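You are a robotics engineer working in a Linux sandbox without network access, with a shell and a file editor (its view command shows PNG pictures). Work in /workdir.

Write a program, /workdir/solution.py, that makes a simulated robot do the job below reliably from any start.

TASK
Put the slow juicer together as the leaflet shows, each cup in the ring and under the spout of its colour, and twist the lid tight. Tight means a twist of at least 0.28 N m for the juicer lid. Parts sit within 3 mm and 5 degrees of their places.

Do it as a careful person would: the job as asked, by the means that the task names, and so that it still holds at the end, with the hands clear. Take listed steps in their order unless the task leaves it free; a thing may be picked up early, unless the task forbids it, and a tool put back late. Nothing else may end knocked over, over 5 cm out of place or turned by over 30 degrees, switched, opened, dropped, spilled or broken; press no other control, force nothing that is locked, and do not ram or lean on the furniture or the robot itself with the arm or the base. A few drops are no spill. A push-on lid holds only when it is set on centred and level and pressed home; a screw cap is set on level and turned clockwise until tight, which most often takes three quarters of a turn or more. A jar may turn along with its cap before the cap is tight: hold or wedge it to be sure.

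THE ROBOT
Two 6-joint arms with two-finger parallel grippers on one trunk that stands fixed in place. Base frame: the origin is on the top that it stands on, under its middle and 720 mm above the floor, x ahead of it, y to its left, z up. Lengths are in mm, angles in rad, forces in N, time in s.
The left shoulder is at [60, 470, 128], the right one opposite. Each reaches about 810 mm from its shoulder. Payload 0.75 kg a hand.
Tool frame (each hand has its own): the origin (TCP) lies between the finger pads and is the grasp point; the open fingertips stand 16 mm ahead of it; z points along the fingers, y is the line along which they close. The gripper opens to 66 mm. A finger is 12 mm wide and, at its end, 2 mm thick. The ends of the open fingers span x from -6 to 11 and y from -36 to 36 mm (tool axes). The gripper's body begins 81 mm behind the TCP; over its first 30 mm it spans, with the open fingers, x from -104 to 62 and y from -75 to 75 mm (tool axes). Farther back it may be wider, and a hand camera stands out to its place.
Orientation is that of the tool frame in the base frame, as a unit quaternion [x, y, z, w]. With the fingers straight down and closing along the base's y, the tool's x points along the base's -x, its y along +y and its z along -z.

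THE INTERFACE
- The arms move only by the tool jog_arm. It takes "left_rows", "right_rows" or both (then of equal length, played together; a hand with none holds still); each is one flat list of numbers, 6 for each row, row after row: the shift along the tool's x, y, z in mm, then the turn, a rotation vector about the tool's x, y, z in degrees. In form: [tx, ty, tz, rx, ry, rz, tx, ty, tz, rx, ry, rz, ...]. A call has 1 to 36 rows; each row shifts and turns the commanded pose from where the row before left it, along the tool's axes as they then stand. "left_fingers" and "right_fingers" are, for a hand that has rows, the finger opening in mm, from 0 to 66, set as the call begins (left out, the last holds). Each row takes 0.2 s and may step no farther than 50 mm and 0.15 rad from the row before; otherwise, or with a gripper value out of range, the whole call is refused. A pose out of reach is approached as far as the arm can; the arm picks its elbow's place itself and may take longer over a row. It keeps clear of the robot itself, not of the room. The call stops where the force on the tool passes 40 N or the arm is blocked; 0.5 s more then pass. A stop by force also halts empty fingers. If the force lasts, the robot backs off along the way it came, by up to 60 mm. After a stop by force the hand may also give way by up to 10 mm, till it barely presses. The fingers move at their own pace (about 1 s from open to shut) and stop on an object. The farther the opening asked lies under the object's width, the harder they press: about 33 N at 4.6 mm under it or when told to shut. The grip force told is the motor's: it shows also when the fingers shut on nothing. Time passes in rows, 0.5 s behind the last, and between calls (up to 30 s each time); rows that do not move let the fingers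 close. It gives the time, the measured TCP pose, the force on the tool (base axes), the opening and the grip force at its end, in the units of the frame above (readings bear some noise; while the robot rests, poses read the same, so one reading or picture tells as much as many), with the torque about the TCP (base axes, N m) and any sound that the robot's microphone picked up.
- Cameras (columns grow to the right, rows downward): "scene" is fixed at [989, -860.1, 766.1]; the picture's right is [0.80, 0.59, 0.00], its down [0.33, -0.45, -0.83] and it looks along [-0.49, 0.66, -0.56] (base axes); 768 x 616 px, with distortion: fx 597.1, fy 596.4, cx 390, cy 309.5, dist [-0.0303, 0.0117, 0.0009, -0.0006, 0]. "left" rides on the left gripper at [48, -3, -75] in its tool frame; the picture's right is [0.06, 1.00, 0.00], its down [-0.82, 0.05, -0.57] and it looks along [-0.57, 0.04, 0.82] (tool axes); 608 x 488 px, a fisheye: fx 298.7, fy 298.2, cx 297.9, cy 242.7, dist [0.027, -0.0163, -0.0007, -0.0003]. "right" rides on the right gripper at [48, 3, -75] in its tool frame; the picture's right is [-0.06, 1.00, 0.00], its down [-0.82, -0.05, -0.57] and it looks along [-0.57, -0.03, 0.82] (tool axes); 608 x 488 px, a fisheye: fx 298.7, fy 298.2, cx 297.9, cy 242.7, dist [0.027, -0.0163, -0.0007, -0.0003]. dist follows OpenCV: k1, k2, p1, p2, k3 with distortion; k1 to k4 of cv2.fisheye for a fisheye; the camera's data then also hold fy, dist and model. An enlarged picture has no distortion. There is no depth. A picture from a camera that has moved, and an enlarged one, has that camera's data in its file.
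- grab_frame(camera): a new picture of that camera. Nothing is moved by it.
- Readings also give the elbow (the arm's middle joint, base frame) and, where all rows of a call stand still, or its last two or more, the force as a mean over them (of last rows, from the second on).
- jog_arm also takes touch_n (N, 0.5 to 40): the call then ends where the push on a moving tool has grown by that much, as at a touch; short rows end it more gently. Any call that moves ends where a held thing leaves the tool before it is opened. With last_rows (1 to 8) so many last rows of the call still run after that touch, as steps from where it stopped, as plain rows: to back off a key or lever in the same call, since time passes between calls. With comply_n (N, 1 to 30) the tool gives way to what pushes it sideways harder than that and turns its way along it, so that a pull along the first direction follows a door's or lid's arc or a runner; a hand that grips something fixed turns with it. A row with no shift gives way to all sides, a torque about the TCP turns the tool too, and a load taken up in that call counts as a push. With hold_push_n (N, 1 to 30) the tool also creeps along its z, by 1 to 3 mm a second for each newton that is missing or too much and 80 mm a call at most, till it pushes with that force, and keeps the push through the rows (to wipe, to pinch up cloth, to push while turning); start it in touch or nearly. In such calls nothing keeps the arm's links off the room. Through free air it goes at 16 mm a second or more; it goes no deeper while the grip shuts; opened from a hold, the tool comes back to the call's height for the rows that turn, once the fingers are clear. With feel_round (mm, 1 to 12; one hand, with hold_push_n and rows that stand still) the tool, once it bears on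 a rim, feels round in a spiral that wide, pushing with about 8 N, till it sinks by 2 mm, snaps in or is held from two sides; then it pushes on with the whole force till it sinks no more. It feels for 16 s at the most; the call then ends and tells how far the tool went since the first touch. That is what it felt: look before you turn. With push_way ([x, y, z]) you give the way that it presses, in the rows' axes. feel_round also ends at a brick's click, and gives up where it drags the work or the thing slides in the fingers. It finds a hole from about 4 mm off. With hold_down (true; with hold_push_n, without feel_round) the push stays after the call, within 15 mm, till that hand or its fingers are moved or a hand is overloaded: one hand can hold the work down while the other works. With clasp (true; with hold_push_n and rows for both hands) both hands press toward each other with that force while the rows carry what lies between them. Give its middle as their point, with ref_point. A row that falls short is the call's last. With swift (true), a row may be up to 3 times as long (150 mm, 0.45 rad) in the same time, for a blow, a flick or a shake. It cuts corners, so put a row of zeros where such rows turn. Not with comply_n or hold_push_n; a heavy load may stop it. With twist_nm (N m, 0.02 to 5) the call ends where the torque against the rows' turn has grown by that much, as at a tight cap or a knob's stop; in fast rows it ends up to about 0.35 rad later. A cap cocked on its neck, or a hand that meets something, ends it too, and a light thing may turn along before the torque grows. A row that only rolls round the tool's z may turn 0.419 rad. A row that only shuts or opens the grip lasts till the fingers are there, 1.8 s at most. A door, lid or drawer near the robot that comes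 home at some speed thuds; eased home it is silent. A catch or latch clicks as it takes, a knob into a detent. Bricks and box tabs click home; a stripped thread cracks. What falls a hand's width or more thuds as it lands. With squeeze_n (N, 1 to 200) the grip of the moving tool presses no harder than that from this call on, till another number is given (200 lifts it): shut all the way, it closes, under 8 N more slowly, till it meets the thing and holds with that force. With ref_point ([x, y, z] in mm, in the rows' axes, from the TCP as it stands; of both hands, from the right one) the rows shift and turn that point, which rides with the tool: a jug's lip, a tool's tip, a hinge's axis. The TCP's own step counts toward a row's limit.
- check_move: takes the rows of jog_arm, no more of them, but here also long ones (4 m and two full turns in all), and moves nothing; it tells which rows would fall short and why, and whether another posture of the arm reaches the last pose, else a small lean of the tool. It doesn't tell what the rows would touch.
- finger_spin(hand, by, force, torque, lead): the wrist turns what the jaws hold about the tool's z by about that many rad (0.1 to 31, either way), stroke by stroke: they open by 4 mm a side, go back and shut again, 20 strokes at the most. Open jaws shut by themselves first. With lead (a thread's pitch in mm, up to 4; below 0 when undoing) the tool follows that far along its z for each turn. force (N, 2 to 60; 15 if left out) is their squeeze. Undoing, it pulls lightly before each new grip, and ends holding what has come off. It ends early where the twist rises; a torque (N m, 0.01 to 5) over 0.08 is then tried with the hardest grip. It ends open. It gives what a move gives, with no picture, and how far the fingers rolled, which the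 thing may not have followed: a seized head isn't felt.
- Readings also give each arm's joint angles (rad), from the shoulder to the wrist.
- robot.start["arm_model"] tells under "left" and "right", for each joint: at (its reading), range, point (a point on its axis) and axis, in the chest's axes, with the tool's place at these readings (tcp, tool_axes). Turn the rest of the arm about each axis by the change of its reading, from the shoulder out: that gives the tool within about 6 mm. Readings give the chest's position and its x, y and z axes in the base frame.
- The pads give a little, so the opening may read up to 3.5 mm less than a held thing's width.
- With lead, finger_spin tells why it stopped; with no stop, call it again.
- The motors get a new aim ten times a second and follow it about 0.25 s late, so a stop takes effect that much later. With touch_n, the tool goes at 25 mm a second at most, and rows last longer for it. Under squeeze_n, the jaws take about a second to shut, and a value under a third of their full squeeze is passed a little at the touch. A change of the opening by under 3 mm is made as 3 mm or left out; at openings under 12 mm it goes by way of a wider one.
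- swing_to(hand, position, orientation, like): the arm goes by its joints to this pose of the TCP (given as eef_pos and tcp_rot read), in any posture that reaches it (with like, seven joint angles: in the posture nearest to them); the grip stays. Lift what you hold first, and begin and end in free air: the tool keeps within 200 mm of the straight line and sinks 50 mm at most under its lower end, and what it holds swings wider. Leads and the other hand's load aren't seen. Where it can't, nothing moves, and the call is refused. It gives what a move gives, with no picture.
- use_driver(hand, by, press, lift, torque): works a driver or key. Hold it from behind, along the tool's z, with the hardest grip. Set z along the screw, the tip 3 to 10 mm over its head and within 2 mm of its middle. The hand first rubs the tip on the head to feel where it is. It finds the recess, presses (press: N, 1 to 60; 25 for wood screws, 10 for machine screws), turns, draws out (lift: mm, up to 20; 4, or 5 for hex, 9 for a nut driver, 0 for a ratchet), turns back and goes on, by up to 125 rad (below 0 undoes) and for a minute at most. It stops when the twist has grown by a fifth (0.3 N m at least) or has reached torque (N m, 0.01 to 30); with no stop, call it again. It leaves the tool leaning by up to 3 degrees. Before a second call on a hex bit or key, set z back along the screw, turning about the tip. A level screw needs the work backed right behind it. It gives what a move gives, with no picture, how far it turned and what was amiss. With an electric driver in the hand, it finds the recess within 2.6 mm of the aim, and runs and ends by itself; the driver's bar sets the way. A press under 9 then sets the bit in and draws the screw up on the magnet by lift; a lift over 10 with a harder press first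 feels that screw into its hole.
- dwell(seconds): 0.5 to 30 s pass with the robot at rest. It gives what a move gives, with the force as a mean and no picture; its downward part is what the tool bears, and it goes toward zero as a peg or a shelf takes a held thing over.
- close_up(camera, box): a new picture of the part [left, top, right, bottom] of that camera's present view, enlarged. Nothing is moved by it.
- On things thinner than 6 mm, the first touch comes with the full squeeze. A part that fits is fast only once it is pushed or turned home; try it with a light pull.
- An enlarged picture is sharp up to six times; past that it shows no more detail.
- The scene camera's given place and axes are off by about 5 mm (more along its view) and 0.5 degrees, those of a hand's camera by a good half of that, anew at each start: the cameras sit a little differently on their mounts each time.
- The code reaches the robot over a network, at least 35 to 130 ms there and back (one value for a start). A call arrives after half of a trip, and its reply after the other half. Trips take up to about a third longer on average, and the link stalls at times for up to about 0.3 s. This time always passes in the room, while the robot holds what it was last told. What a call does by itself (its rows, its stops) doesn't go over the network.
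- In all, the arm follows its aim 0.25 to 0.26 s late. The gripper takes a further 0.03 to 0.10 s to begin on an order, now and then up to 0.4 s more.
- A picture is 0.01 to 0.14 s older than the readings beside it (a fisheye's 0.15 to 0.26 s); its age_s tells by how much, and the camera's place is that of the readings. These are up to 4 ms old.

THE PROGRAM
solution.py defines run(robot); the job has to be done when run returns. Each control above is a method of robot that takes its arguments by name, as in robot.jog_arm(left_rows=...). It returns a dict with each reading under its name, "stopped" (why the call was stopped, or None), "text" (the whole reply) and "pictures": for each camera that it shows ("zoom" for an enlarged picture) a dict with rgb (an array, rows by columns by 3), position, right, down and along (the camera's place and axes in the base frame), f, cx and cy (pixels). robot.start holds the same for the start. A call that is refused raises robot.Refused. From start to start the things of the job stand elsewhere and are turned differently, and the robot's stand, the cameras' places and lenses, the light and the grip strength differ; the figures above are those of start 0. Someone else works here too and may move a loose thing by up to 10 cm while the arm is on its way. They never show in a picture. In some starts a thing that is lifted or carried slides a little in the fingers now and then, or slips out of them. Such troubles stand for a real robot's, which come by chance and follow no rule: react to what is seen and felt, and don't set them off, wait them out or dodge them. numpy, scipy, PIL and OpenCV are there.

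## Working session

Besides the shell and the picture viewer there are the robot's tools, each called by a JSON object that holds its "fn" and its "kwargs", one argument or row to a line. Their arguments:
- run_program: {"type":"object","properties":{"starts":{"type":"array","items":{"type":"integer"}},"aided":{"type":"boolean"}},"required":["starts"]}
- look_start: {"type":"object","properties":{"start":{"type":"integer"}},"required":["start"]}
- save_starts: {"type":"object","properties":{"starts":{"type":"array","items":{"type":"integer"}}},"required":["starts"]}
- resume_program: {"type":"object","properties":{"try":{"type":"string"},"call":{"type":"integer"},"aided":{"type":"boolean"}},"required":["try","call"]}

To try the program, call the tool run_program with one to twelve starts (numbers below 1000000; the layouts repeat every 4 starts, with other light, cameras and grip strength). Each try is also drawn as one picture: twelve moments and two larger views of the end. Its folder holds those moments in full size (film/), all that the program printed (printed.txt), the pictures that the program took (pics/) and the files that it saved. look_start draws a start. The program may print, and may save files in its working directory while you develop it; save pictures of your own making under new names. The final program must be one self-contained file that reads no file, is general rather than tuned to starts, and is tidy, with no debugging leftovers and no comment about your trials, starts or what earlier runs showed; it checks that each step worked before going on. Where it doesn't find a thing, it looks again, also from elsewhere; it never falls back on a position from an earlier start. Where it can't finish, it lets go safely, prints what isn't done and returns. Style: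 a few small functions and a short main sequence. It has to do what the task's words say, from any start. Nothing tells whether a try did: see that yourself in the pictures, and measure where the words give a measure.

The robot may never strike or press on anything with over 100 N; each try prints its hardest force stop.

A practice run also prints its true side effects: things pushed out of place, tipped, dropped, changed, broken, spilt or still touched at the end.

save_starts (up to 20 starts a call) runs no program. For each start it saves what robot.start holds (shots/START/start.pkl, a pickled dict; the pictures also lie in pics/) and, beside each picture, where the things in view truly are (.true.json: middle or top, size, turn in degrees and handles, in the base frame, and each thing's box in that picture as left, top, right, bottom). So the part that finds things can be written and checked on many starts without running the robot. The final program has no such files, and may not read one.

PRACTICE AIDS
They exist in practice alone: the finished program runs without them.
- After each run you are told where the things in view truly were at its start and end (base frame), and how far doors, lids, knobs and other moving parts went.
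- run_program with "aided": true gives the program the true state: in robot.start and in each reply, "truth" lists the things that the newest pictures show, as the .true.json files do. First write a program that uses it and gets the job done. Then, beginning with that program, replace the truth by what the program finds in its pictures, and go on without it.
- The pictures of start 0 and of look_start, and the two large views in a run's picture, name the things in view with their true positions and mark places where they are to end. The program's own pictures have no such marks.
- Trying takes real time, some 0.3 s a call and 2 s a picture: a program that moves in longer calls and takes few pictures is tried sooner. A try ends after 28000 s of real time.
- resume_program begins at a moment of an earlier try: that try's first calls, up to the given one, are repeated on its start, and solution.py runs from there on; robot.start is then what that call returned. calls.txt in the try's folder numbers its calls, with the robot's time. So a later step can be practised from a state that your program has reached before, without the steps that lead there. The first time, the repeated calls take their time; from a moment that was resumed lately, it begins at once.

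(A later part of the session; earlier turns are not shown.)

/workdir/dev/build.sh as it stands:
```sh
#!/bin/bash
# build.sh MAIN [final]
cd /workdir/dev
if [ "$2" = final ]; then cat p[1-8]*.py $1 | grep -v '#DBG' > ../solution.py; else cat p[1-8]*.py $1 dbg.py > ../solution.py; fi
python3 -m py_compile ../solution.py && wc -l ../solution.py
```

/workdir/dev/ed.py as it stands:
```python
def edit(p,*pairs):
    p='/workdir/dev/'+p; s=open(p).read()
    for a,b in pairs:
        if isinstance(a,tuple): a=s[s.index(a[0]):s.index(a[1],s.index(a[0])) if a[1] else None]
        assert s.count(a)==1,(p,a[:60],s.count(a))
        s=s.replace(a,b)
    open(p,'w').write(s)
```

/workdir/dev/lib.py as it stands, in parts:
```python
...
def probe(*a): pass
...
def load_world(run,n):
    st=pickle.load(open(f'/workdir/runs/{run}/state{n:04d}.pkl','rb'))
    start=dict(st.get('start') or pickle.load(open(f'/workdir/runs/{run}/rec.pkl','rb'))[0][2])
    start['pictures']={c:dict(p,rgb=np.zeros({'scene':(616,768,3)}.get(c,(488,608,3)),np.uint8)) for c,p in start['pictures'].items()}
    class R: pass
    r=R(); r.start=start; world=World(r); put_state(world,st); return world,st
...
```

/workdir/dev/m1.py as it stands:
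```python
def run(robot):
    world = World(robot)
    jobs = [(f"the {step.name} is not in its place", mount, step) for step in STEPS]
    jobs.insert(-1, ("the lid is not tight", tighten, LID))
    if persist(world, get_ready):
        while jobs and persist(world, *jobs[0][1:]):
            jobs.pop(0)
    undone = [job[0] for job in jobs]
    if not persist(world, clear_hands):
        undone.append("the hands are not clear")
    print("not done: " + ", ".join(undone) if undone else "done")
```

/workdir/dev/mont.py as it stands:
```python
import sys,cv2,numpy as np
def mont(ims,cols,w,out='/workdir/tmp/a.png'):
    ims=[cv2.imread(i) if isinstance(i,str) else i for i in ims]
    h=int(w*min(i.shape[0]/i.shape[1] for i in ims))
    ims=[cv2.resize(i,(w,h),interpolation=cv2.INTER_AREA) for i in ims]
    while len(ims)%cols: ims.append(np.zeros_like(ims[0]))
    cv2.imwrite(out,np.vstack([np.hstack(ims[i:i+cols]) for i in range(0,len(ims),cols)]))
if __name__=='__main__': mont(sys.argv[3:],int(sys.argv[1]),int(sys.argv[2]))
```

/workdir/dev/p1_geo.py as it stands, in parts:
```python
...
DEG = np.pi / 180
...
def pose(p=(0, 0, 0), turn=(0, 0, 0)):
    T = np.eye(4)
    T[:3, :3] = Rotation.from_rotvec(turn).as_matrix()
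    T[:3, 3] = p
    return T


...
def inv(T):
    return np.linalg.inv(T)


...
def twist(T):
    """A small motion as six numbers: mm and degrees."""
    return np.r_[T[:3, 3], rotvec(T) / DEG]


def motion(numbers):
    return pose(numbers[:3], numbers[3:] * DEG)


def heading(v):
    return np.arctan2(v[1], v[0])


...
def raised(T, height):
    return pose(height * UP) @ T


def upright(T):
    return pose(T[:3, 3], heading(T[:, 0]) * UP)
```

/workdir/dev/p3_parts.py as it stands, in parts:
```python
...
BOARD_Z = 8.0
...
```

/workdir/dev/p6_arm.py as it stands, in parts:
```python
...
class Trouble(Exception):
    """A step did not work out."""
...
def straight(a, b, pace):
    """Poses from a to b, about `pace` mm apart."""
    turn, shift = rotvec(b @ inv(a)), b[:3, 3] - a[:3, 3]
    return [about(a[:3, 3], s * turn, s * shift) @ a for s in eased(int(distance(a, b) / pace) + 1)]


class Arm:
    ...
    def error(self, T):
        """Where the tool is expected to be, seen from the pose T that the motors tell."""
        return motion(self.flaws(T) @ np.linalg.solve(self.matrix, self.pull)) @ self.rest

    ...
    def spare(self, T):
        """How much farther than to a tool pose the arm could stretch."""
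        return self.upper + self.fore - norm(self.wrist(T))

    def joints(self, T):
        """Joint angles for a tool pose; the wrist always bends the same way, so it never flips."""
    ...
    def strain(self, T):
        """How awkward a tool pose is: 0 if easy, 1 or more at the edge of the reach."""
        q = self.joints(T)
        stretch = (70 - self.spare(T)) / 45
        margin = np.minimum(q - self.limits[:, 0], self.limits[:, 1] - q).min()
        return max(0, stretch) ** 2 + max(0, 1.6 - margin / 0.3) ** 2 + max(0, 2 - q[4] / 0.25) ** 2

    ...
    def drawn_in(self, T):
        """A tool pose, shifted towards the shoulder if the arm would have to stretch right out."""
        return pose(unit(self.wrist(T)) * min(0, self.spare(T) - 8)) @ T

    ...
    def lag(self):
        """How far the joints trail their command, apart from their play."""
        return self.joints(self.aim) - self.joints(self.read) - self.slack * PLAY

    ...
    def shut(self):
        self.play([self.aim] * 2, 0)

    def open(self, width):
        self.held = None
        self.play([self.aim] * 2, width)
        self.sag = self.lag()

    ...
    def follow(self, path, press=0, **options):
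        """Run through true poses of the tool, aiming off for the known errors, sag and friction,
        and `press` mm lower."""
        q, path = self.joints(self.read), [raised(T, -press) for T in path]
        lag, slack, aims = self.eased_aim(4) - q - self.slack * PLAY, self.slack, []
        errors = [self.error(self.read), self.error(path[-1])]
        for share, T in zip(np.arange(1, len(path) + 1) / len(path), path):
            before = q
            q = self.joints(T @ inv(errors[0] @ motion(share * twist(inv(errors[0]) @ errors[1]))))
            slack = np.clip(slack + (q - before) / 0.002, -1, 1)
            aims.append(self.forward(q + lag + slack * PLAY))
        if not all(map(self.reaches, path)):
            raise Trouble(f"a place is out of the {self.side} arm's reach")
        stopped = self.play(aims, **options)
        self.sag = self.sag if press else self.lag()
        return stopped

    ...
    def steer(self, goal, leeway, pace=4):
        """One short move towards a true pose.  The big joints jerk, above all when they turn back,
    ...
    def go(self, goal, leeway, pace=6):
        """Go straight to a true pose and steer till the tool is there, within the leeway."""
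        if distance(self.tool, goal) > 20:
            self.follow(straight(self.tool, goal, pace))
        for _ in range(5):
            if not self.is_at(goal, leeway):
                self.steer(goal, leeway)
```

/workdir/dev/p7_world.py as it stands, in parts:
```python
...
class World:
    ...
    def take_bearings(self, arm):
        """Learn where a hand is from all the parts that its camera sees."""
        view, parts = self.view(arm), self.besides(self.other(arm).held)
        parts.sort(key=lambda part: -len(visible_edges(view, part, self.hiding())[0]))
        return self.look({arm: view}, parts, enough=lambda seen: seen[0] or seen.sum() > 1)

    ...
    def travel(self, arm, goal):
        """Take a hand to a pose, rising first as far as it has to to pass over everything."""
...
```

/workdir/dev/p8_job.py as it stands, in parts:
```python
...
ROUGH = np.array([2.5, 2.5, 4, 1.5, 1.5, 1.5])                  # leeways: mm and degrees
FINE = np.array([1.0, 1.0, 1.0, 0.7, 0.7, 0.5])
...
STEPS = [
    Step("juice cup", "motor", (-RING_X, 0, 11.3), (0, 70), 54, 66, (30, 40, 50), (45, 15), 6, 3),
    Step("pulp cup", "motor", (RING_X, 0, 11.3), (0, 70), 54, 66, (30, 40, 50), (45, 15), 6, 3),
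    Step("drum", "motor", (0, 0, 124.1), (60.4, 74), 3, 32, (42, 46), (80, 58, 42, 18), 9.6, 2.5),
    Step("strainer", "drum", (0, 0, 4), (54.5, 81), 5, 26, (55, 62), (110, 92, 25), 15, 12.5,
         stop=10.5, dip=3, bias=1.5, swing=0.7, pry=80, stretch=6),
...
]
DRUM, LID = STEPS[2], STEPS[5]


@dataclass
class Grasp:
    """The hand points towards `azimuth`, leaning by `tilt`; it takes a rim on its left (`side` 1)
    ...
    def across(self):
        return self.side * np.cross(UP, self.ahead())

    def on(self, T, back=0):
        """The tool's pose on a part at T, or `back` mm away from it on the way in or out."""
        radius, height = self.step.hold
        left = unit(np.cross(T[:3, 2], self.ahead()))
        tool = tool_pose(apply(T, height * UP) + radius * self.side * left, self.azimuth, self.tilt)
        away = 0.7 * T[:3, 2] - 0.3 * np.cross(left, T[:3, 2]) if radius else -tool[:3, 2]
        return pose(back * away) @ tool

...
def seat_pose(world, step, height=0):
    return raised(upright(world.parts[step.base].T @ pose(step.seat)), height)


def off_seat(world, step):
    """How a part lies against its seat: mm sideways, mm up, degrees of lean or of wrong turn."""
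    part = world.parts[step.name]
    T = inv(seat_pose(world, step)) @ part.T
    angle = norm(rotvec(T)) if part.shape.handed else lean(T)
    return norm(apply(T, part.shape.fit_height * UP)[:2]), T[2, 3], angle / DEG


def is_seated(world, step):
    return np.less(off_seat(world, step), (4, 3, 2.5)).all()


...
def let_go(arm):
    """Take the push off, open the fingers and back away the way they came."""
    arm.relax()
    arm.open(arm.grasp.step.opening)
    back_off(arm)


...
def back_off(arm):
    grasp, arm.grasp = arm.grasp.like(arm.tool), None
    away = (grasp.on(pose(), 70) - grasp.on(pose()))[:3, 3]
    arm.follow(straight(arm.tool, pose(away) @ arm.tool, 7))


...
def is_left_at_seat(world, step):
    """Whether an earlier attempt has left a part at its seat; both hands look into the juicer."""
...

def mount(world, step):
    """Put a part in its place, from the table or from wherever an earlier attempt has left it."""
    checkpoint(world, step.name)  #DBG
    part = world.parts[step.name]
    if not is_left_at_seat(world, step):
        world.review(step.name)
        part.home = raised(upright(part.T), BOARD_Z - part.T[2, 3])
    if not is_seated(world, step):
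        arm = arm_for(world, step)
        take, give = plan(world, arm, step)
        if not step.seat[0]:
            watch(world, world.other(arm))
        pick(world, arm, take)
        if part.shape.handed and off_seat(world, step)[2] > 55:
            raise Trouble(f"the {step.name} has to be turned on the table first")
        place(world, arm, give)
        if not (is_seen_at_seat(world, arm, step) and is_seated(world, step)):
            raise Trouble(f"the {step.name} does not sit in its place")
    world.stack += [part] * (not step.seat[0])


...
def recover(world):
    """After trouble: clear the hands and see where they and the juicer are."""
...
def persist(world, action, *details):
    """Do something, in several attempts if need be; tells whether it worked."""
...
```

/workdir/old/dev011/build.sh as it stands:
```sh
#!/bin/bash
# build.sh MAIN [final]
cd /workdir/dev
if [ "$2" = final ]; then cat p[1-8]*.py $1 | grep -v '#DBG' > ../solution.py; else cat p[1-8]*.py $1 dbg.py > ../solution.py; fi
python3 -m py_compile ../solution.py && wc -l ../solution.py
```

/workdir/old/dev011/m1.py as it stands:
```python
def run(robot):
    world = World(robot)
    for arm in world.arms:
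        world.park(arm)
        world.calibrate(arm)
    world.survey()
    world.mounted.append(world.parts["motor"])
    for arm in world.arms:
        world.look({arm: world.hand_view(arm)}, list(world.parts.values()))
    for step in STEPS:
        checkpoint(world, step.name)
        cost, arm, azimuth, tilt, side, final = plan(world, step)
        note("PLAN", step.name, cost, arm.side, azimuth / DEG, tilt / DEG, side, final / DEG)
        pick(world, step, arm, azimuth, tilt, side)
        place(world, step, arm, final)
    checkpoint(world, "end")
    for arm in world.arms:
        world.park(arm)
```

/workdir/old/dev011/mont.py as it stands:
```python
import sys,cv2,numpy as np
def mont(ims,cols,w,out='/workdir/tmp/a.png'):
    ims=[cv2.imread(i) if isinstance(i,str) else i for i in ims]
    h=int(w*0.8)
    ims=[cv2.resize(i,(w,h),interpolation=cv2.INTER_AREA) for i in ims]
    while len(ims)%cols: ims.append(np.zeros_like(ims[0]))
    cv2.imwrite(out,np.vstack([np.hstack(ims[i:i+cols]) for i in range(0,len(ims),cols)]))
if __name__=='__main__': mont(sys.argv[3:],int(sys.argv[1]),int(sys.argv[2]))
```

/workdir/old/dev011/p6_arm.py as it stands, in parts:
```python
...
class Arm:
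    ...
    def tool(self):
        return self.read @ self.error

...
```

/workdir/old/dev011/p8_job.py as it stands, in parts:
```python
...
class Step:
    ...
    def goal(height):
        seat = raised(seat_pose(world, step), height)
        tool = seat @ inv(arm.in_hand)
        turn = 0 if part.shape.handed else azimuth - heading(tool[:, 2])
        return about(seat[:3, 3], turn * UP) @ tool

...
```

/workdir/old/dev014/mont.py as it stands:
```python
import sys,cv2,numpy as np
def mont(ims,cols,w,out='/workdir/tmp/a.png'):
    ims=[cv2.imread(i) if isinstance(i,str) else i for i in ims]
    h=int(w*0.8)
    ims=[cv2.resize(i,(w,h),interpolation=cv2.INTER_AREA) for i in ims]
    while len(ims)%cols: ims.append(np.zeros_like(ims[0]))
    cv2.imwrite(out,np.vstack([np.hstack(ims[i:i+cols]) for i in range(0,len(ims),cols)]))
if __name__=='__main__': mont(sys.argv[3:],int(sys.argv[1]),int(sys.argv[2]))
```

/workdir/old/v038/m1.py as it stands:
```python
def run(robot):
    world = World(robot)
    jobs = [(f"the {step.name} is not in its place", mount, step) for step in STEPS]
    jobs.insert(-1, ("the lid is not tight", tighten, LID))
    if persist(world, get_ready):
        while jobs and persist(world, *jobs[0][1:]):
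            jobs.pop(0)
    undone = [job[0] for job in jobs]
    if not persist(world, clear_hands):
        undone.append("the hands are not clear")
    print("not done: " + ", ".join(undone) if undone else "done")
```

```bash
cd /workdir && sed -n '40,70p' dev/lib.py; cat > dev/t_r.py <<'EOF'
exec(open('/workdir/dev/lib.py').read())
for run,n,up in (('044_start64',134,218.8),('044_start68',173,216.6)):
    w,st=load_world(run,n); arm=w.arms[0]
    a=arm.drawn_in(raised(arm.tool,up+8)); e=arm.error(a)
    print(run,'now',round(arm.spare(arm.tool),1),round(arm.spare(arm.read),1),round(arm.spare(arm.aim),1),'top',round(arm.spare(a),1),round(arm.spare(a@inv(e)),1),'err',twist(e),'lag',arm.lag()*1e3)
EOF
python3 dev/t_r.py; grep -c "out of the" runs/03[4589]_start*/log.txt | grep -v ':0'; grep -h 'PLAN strainer' runs/044_start6[48]/log.txt runs/035_start48/log.txt
```

```text
    start['pictures']={c:dict(p,rgb=np.zeros({'scene':(616,768,3)}.get(c,(488,608,3)),np.uint8)) for c,p in start['pictures'].items()}
    class R: pass
    r=R(); r.start=start; world=World(r); put_state(world,st); return world,st
def put_state(world,st):
    world.parts={n:Body(SHAPES[n],T.copy(),n) for n,T in st['parts'].items()}; world.stack=[world.parts[n] for n in st['stack']]; world.scene.T=st['scene']
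    for a,d in zip(world.arms,st['arms']): vars(a).update(d); a.held=world.parts.get(d['held'])
def rd(o,side): return pose(o[side+'_eef_pos'],Rotation.from_quat(o[side+'_tcp_rot']).as_rotvec())
def df(a,b): return np.r_[a[:3,3]-b[:3,3],rotvec(a@inv(b))/DEG]
runs/034_start40/log.txt:1
runs/034_start47/log.txt:2
[95|111] PLAN strainer 1.81 left 23.56 -41.30 62.00 -1
[135|155] PLAN strainer 5.62 left 127.64 -31.30 -6.25 1
[115|135] PLAN strainer 1.55 left 24.56 -40.64 62.00 -1
[150|184] PLAN strainer 1.55 left 24.68 -40.64 62.00 -1
[190|241] PLAN strainer 1.54 left 14.98 -40.64 62.00 -1
[234|282] PLAN strainer 1.42 left 11.79 -32.69 62.00 1Traceback (most recent call last):
  File "/workdir/dev/t_r.py", line 3, in <module>
    w,st=load_world(run,n); arm=w.arms[0]
         ~~~~~~~~~~^^^^^^^
  File "<string>", line 38, in load_world
FileNotFoundError: [Errno 2] No such file or directory: '/workdir/runs/044_start64/state0134.pkl'
```

```bash
cd /workdir && ls runs/044_start64 | grep -v look | tr '\n' ' '; ls runs/044_start68 | grep -v look | tr '\n' ' '; ls runs/044_start64 | wc -l; df -h /workdir | tail -1; grep -B3 "TROUBLE a place" runs/034_start4[07]/log.txt | cut -c1-170
```

```text
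calls.txt film film.png log.txt pics printed.txt rec.pkl solution.py state0017.pkl state0070.pkl state0094.pkl state0116.pkl state0118.pkl state0125.pkl state0170.pkl calls.txt film film.png log.txt pics printed.txt rec.pkl solution.py state0027.pkl state0074.pkl state0114.pkl state0134.pkl state0149.pkl state0173.pkl state0189.pkl state0222.pkl 77
/dev/vda        252G  5.5G   76G   7% /
runs/034_start47/log.txt-[329|422]       steer [ 0.   0.   0.   1.5 11.4 -3. ] [ 0. -0.  0.] [ 0.  -0.6 -0.8  0.4 -0.3 -0.2] [-3.1 -0.8 -0.8]
runs/034_start47/log.txt-[331|422]  look auger 23.4 s:67/89,79,95|r:66/89 [0.7 0.6] [3.9 0.8] [0.3 0. ] est [  62.1 -225.3   25.7   68.8] TRUE [  65. -224.  -10.   69.]
runs/034_start47/log.txt-[331|422]  look auger 22.8 s:60/88,81,95|r:68/89 [0.6 0.6] [0.2 0.1] [0.3 0. ] est [  62.3 -225.4   26.2   69.1] TRUE [  65. -224.  -10.   69.]
runs/034_start47/log.txt:[331|422] TROUBLE a place is out of the right arm's reach
--
runs/034_start47/log.txt-[366|476]  look auger 20.7 s:62/94,95|r:63/84,92 [0.6 0.1] [2.4 0.2] [0.2 0. ] est [  65.4 -227.2   51.7   68.8] TRUE [  68. -225.   16.   69.]
runs/034_start47/log.txt-[366|476]  look auger 20.9 s:60/94,95|r:65/84,92 [0.6 0. ] [0.  0.2] [0.1 0. ] est [  65.4 -227.3   51.6   68.7] TRUE [  68. -225.   16.   69.]
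runs/034_start47/log.txt-[366|476] travel right gap 28 up 260.00 21.90 q [ 0.6  0.4  0.9  0.6  1.2 -0.7] 0.62
runs/034_start47/log.txt:[366|476] TROUBLE a place is out of the right arm's reach
```

```bash
cd /workdir && sed -i "s/044_start64/044_start68/" dev/t_r.py && python3 dev/t_r.py; grep -B6 "out of the" runs/034_start40/log.txt | cut -c1-170
```

```text
044_start68 now 81.9 72.4 72.3 top 8.0 -0.1 err [-7.41  7.99  5.2   1.05 -1.53 -0.35] lag [ -0.66 -17.53   7.33  17.19   0.97  -7.86]
044_start68 now 76.9 67.4 68.1 top 8.0 -0.0 err [-7.43  7.7   4.87  1.07 -1.51 -0.29] lag [  0.27 -23.93  13.06  10.21  -3.36   0.51]
[280|314] width 9.70
[283|316]  BADLOOK strainer 11.2 s:45/67,37,84,74|l:46/46,44 [0.3 0.2] [2.9 3.3] [0.4 0. ] est [  0.7  -3.  155.    2.3] TRUE [ -5.  -6. 151.   6.]
[283|316]  look strainer 20.3 s:86/66,35,84,74|l:75/40,47 [0.3 0.1] [0.1 0. ] [0. 0.] est [ -4.3  -6.5 157.1   6.1] TRUE [ -5.  -6. 151.   6.]
[283|316]  look strainer 19.9 s:87/67,35,84,74|l:74/43,42 [0.6 0.3] [0.2 0.1] [0.4 0. ] est [ -4.3  -6.6 157.1   6.1] TRUE [ -5.  -6. 151.   6.]
[284|320] travel left gap 28 up 100.00 7.55 q [-0.9  0.4  1.1  0.7  0.6 -0.6] 0.03
[286|323]   arrived [-0.5  0.9  1.2 -0.2 -0.2 -0.3]
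[286|323] TROUBLE the strainer has slipped out of the fingers
```

```bash
cd /workdir && python3 - <<'EOF'
exec(open('dev/ed.py').read())
edit('p6_arm.py',
('''            before = q
            q = self.joints(T @ inv(errors[0] @ motion(share * twist(inv(errors[0]) @ errors[1]))))
''','''            error = errors[0] @ motion(share * twist(inv(errors[0]) @ errors[1]))
            before, q = q, self.joints(self.drawn_in(T @ inv(error)))
'''),
('''                self.steer(goal, leeway)
''','''                self.steer(goal, leeway)
                if self.tool[2, 3] > goal[2, 3] + 15:
                    raise Trouble(f"the {self.side} hand is held up")
'''))
edit('p8_job.py',
("    arm.follow(straight(arm.tool, pose(away) @ arm.tool, 7))","    arm.follow(straight(arm.tool, arm.drawn_in(pose(away) @ arm.tool), 7))"),
("DRUM, LID = STEPS[2], STEPS[5]\n","DRUM, LID = STEPS[2], STEPS[5]\nSPOUT = replace(DRUM, hold=(0, 11), width=19, opening=45)\n"),
('''def mount(world, step):
''','''def level_drum(world, step):
    """A part that is down in the drum but leans shows that a spout has climbed out of its notch.
    Pinch that spout over the notch, so that it drops back."""
    seat, axis = seat_pose(world, DRUM), world.parts[step.name].T[:3, 2]
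    inward = seat[:3, 0] * np.sign(seat[:3, 0] @ axis)
    spout, grasp = pose(-90 * inward) @ seat, Grasp(SPOUT, heading(inward), 50 * DEG, 1)
    arm = min(world.arms, key=lambda arm: arm.strain(grasp.on(spout)))
    arm.open(SPOUT.opening)
    world.travel(arm, grasp.on(spout, 65))
    for back in (25, 0):
        world.take_bearings(arm)
        arm.go(grasp.on(spout, back), 1.5 * FINE)
    arm.shut()
    arm.go(grasp.on(spout), FINE)
    probe(world, arm, "pinch")  #DBG
    arm.open(SPOUT.opening)
    arm.go(grasp.on(spout, 65), ROUGH)
    probe(world, arm, "off")  #DBG
    is_left_at_seat(world, step)


def mount(world, step):
'''),
('''        part.home = raised(upright(part.T), BOARD_Z - part.T[2, 3])
    if not is_seated''','''        part.home = raised(upright(part.T), BOARD_Z - part.T[2, 3])
    elif step.pry and off_seat(world, step)[1] < 6 and not is_seated(world, step):
        level_drum(world, step)
    if not is_seated'''))
EOF
cat > dev/x9.py <<'EOF'
def go(world, st):
    recover(world)
    print(persist(world, mount, STEPS[3]))
EOF
python3 dev/resume.py 039_start60 347 x9.py
```

```text
/workdir/runs/039_start60/pics/000_scene.png
built 1164151
```

{"fn": "resume_program", "kwargs": {
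  "try": "039_start60",
  "call": 347,
  "aided": true
}}

```text
start 60: the program ran to its end; ended at 591 s after 111 calls; force stops 0; side effects: none; picture: runs/045_start60/film.png
truly, at the start (base frame, mm): juicer motor middle [470.0, -50.0, 87.0], turned 89.0 degrees; juice cup middle [537.0, -410.0, 56.0], turned 90.0 degrees; pulp cup middle [548.0, 354.0, 56.0], turned 99.0 degrees; juicer drum middle [399.0, -340.0, 51.0], turned 90.0 degrees; juicer strainer middle [560.0, 215.0, 46.0], turned 99.0 degrees; juicer auger middle [537.0, -280.0, 51.0], turned 90.0 degrees; juicer pusher middle [416.0, 168.0, 50.0], turned 99.0 degrees; juicer lid middle [407.0, 308.0, 51.0], turned 99.0 degrees; juicer leaflet middle [187.0, -25.0, 133.0], turned 95.0 degrees; grey draining board middle [477.0, 264.0, 4.0], turned 99.0 degrees; white draining board middle [459.0, -340.0, 4.0], turned 90.0 degrees
truly, at the end (base frame, mm): juicer motor middle [481.0, -54.0, 87.0], turned 92.0 degrees; juice cup middle [486.0, -162.0, 60.0], turned 153.0 degrees; pulp cup middle [476.0, 53.0, 60.0], turned 49.0 degrees; juicer drum middle [480.0, -54.0, 168.0], turned 91.0 degrees; juicer strainer middle [480.0, -54.0, 167.0], turned 59.0 degrees; juicer auger middle [537.0, -280.0, 51.0], turned 90.0 degrees; juicer pusher middle [416.0, 168.0, 50.0], turned 99.0 degrees; juicer lid middle [407.0, 308.0, 51.0], turned 99.0 degrees; juicer leaflet middle [187.0, -25.0, 133.0], turned 95.0 degrees; white draining board middle [459.0, -340.0, 4.0], turned 90.0 degrees; grey draining board middle [477.0, 264.0, 4.0], turned 99.0 degrees
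trouble: the fingers missed the strainer
True
```

```bash
cd /workdir; grep -v ' steer' runs/045_start60/log.txt | cut -c1-175 | sed -n '4,70p'
```

```text
[351|457]   arrived [-1.2 -1.7 -1.6  0.2  0.3 -0.1]
[352|457]  look lid 29.3 l:77/82,80,84,61 [2.3 0.6] est [-75.1 362.5   8.    0. ] TRUE [-74. 362.   8.   0.]
[353|457]  look motor 17.6 r:74/46,81,76,68 [4.  0.6] est [ 0.  0. -0.  0.] TRUE [0. 0. 0. 0.]
[353|457] CHECKPOINT strainer 353
[354|460] travel left gap 28 up 0.00 0.00 q [-0.9 -0.1  1.5  0.   0.8 -0. ] 0
[356|465]   arrived [-0.9 -0.7 -2.5  0.1  0.2 -0.1]
[357|465]  look drum 24.4 l:51/83,79,52,69,94 [2.3 0.6] est [  0.6   1.1 123.8   0.2] TRUE [  1.   2. 122.   3.]
[358|467] travel right gap 28 up 0.00 0.00 q [ 0.8 -0.3  1.8 -0.   0.8  0. ] 0
[360|471]   arrived [-0.3 -0.3 -2.4 -0.5  0.2 -0.2]
[361|471]  look drum 40.8 r:44/84,79,72,82,94,72,77 [6.6 0.8] est [  0.6   1.1 123.8   0.2] TRUE [  1.   2. 122.   3.]
[364|471]  look strainer 54.6 s:65/77,49,92,74|r:38/71,40,82,75|l:61/79,55,82,99 [0.5 0.2] [0.5 0.3] [2.4 2.1] [0.8 0. ] [0.3 0.2] [0.3 0.3] est [  0.4   1.4 129.8   2.1] TRUE
[364|471]  look strainer 68.0 s:74/77,49,92,68|r:78/72,40,80,76|l:86/81,55,79,99 [1.1 0.3] [0.1 0.2] [0.6 0.4] [0.1 0. ] [0.1 0. ] [0.3 0.2] est [  1.5   2.5 131.4   3.1] TRUE
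[364|471]   OFF strainer [2.2 3.7 3.1] [ 2.2 -1. ]
[365|476] travel right gap 28 up 0.00 0.00 q [ 0.3  0.4  1.5  0.9  1.2 -1.6] 0
[367|480]   arrived [-0.4  0.7 -1.5 -0.3  0.4  0.1]
[368|480]  look motor 17.8 r:82/45,69,95,22 [3.3 0.5] est [ 0.  0. -0.  0.] TRUE [0. 0. 0. 0.]
[374|485]  look motor 14.3 r:87/38,65,93,8 [0.9 0.2] est [ 0.  0. -0.  0.] TRUE [0. 0. 0. 0.]
[383|494] PROBE pinch d:z171 t3 s:z170 t3 yaw2 motor [481.0, -54.0] tilt49 tip-87.6 q45 [0.9 1.1] [0.9 1.1] F [ 0.  -0.6 -0.1]
[387|500] PROBE off d:z171 t3 s:z170 t3 yaw2 motor [481.0, -54.0] tilt50 tip-46.3 q45 [0.9 1.2] [0.9 1.2] F [ 5.5  1.8 -0.3]
[389|502] travel right gap 28 up 0.00 0.00 q [ 0.8 -0.3  1.8  0.   0.8 -0. ] 0
[391|506]   arrived [ 0.  -1.1 -0.7 -0.2 -0.1 -0.1]
[392|506]  look drum 40.4 r:46/86,76,70,84,75,90,82 [5.  0.9] est [  0.6   1.6 123.7   0.6] TRUE [ -1.   1. 122.   3.]
[395|506]  look strainer 65.7 s:73/79,50,92,74|r:73/69,40,78,83|l:85/80,53,69,96 [0.9 0.4] [0.4 0.1] [3.9 2.8] [0.5 0. ] [0. 0.] [0.6 0.2] est [  0.1   2.  131.3   2.8] TRUE [
[395|506]   OFF strainer [1.5 3.6 2.8] [ 1.4 -1.4]
[395|506] PLAN strainer 1.15 left -70.80 -70.82 62.00 -1
[397|511] travel left gap 28 up 0.00 0.00 q [-0.8  0.4  1.3 -0.7  0.5  0.8] 0
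[399|514]   arrived [ 0.7  0.6  0.6 -0.  -0.1  0.3]
[401|514]  look strainer 29.0 s:86/75,49,92|l:83/52,25 [0.8 0.1] [1.2 0.8] [0.4 0. ] est [  0.8   3.2 132.2   3.3] TRUE [  0.   2. 128.   3.]
[403|514]  look strainer 31.0 s:87/78,49,92|l:86/51,38 [0.2 0.1] [0.1 0. ] [0.5 0. ] est [  0.8   3.1 132.2   3.3] TRUE [  0.   2. 128.   3.]
[406|518]  look strainer 29.3 s:85/79,48,92|l:74/38,44,52,63 [1.4 0.3] [0.4 0. ] [0.7 0. ] est [  0.6   2.9 131.9   3.3] TRUE [  0.   2. 128.   3.]
[406|518] grasp miss [ 0.9 -0.8  0.5 -0.1  0.3  0.2]
[407|524] width 8.70
[407|524] TROUBLE the fingers missed the strainer
[407|524] CHECKPOINT trouble 407
[410|529] travel left gap 28 up 0.00 0.00 q [ 0.  -0.4  1.6  0.   1.7  0. ] 0.01
[412|535]   arrived [ 0.2  0.4  0.5 -0.  -0.3  0.1]
[412|535] travel right gap 28 up 0.00 0.00 q [ 0.  -0.4  1.6  0.   1.7  0. ] 0.01
[414|540]   arrived [ 0.  -1.3 -1.6 -0.2  0.2  0.1]
[415|540]  look lid 31.4 l:75/80,81,84,89 [1.6 0.4] est [-74.8 362.7   8.    0. ] TRUE [-74. 362.   8.   0.]
[416|540]  look motor 17.9 r:78/50,83,70,64 [4.5 0.5] est [ 0.  0. -0.  0.] TRUE [0. 0. 0. 0.]
[416|540] CHECKPOINT strainer 416
[417|543] travel left gap 28 up 0.00 0.00 q [-0.9 -0.1  1.5 -0.   0.8  0. ] 0
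[419|548]   arrived [ 0.6  1.  -1.7  0.   0.4  0.2]
[420|548]  look drum 24.1 l:56/78,81,50,65,94 [2.5 0.4] est [  0.    1.6 123.7   0.7] TRUE [  1.   2. 122.   3.]
[421|549] travel right gap 28 up 0.00 0.00 q [ 0.8 -0.3  1.8 -0.   0.8  0. ] 0
[423|554]   arrived [-0.8  0.6 -1.2 -0.2 -0.1 -0.3]
[424|554]  look drum 40.6 r:49/81,78,64,84,79,92,85 [7.5 1.1] est [  0.    1.6 123.7   0.7] TRUE [  1.   2. 122.   3.]
[427|554]  look strainer 54.7 s:58/80,52,96,76|r:41/70,45,81,65|l:56/83,63,67,96 [0.6 0.4] [0.6 0.2] [1.5 1.3] [0.6 0. ] [0.1 0.3] [0.6 0.1] est [ -1.4   2.7 126.8   1.3] TRUE
[427|554]  look strainer 65.1 s:70/79,52,94,76|r:72/68,40,82,67|l:82/83,62,55,96 [1.4 0.4] [0.3 0.2] [0.7 0.3] [0.2 0. ] [0.1 0.1] [0.1 0.1] est [  0.5   2.2 131.9   3.1] TRUE
[427|554]   OFF strainer [2.1 4.3 3.1] [ 1.3 -1. ]
[428|559] travel right gap 28 up 0.00 0.00 q [ 0.3  0.4  1.5  0.9  1.2 -1.6] 0
[430|563]   arrived [-1.   1.  -1.1 -0.3  0.2  0.2]
[431|563]  look motor 15.2 r:83/35,61,94,16 [3.7 0.7] est [ 0.  0. -0.  0.] TRUE [0. 0. 0. 0.]
[438|570]  look motor 13.6 r:82/36,63,92,19 [0.8 0.3] est [ 0.  0. -0.  0.] TRUE [0. 0. 0. 0.]
[447|579] PROBE pinch d:z170 t3 s:z169 t3 yaw1 motor [481.0, -54.0] tilt49 tip-88.3 q45 [0.9 1.1] [0.9 1.1] F [-3.6 -2.1  1.1]
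[450|583] PROBE off d:z168 t0 s:z167 t0 yaw-1 motor [481.0, -54.0] tilt50 tip-47.6 q45 [0.9 1.2] [0.9 1.2] F [ 4.9  1.6 -0.7]
[452|585] travel right gap 28 up 0.00 0.00 q [ 0.8 -0.3  1.8 -0.   0.8  0. ] 0
[454|589]   arrived [-1.1  0.1 -0.1 -0.3 -0.2 -0.3]
[455|589]  look drum 38.2 r:68/84,74,36,83,69,89,92 [5.8 1. ] est [  0.9   1.5 123.6   0.8] TRUE [ -1.   0. 125.   0.]
[458|589]  look strainer 66.0 s:88/79,52,91,71|r:62/62,50,82,77|l:78/76,64,58,96 [2.1 0.3] [0.2 0.1] [1.4 0.3] [0.5 0. ] [0.1 0.2] [0.4 0.3] est [ -0.4   0.7 128.5   0.2] TRUE
[458|589]  look strainer 72.5 s:87/82,67,94,72|r:60/63,48,84,73|l:79/78,75,60,94 [2.1 0.3] [0.8 0.3] [0.2 0.4] [1.1 0. ] [0.1 0.1] [1.2 0.5] est [ -0.3   0.8 128.3   0.2] TRUE
[458|589]   OFF strainer [0.5 0.4 0.2] [0.6 0.4]
[458|589] cpu 24.35
```

```bash
cd /workdir && python3 - <<'EOF'
exec(open('dev/ed.py').read())
edit('p8_job.py',
(('def level_drum(','def mount('),'''def level_drum(world, part):
    """A part that is down in the drum but leans shows that a spout has climbed out of its notch.
    Pinch that spout and ease it to and fro, so that it drops back."""
    seat = seat_pose(world, DRUM)
    inward = seat[:3, 0] * np.sign(seat[:3, 0] @ part.T[:3, 2])
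    spout, grasp = pose(-90 * inward) @ seat, Grasp(SPOUT, heading(inward), 50 * DEG, 1)
    arm = min(world.arms, key=lambda arm: arm.strain(grasp.on(spout)))
    arm.open(SPOUT.opening)
    world.travel(arm, grasp.on(spout, 65))
    arm.grasp = grasp
    for back in (25, 0):
        world.take_bearings(arm)
        arm.go(grasp.on(spout, back), 1.5 * FINE)
    arm.shut()
    sways = 5 * np.sin(np.linspace(0, 2 * np.pi, 25))
    arm.follow([pose(sway * grasp.across()) @ arm.tool for sway in sways], 8)
    probe(world, arm, "pinch")  #DBG
    let_go(arm)
    probe(world, arm, "off")  #DBG


'''),
("        level_drum(world, step)\n","        level_drum(world, part)\n        raise Trouble(\"the drum had to be set level\")\n"))
EOF
python3 dev/resume.py 039_start60 347 x9.py
```

```text
/workdir/runs/039_start60/pics/000_scene.png
built 1164219
```

{"fn": "resume_program", "kwargs": {
  "try": "039_start60",
  "call": 347,
  "aided": true
}}

```text
start 60: the program ran to its end; ended at 529 s after 54 calls; force stops 0; side effects: none; picture: runs/046_start60/film.png
truly, at the start (base frame, mm): juicer motor middle [470.0, -50.0, 87.0], turned 89.0 degrees; juice cup middle [537.0, -410.0, 56.0], turned 90.0 degrees; pulp cup middle [548.0, 354.0, 56.0], turned 99.0 degrees; juicer drum middle [399.0, -340.0, 51.0], turned 90.0 degrees; juicer strainer middle [560.0, 215.0, 46.0], turned 99.0 degrees; juicer auger middle [537.0, -280.0, 51.0], turned 90.0 degrees; juicer pusher middle [416.0, 168.0, 50.0], turned 99.0 degrees; juicer lid middle [407.0, 308.0, 51.0], turned 99.0 degrees; juicer leaflet middle [187.0, -25.0, 133.0], turned 95.0 degrees; grey draining board middle [477.0, 264.0, 4.0], turned 99.0 degrees; white draining board middle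 [459.0, -340.0, 4.0], turned 90.0 degrees
truly, at the end (base frame, mm): juicer motor middle [481.0, -54.0, 87.0], turned 92.0 degrees; juice cup middle [486.0, -162.0, 60.0], turned 153.0 degrees; pulp cup middle [476.0, 53.0, 60.0], turned 49.0 degrees; juicer drum middle [481.0, -54.0, 168.0], turned 93.0 degrees; juicer strainer middle [482.0, -53.0, 167.0], turned 62.0 degrees; juicer auger middle [537.0, -280.0, 51.0], turned 90.0 degrees; juicer pusher middle [416.0, 168.0, 50.0], turned 99.0 degrees; juicer lid middle [407.0, 308.0, 51.0], turned 99.0 degrees; juicer leaflet middle [187.0, -25.0, 133.0], turned 95.0 degrees; white draining board middle [459.0, -340.0, 4.0], turned 90.0 degrees; grey draining board middle [477.0, 264.0, 4.0], turned 99.0 degrees
trouble: the drum had to be set level
True
```

```bash
cd /workdir && grep 'PROBE\|TROUBLE\|OFF\|STOPPED\|TEXT' runs/046_start60/log.txt | cut -c1-175
```

```text
[364|471]   OFF strainer [2.4 3.5 3.2] [ 1.5 -1.1]
[380|497] PROBE pinch d:z168 t0 s:z167 t0 yaw1 motor [481.0, -54.0] tilt50 tip-97.0 q45 [0.9 1. ] [0.9 1. ] F [5.7 2.8 0.3]
[384|502] PROBE off d:z168 t0 s:z167 t0 yaw1 motor [481.0, -54.0] tilt49 tip-53.2 q45 [0.9 1.2] [0.9 1.2] F [-0.7 -0.3 -2.9]
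[384|502] TROUBLE the drum had to be set level
[401|527]   OFF strainer [ 0.8 -0.   0.2] [0.6 0.8]
```

```bash
cd /workdir; python3 dev/t_dry.py 0 40 1.2 80 2>&1 | grep 'failed\|!' | cut -c1-100; dev/build.sh m1.py; mkdir -p old/v047 && cp dev/p[1-8]*.py dev/m1.py old/v047/
```

```text
0 of 40 failed
1771 ../solution.py
```

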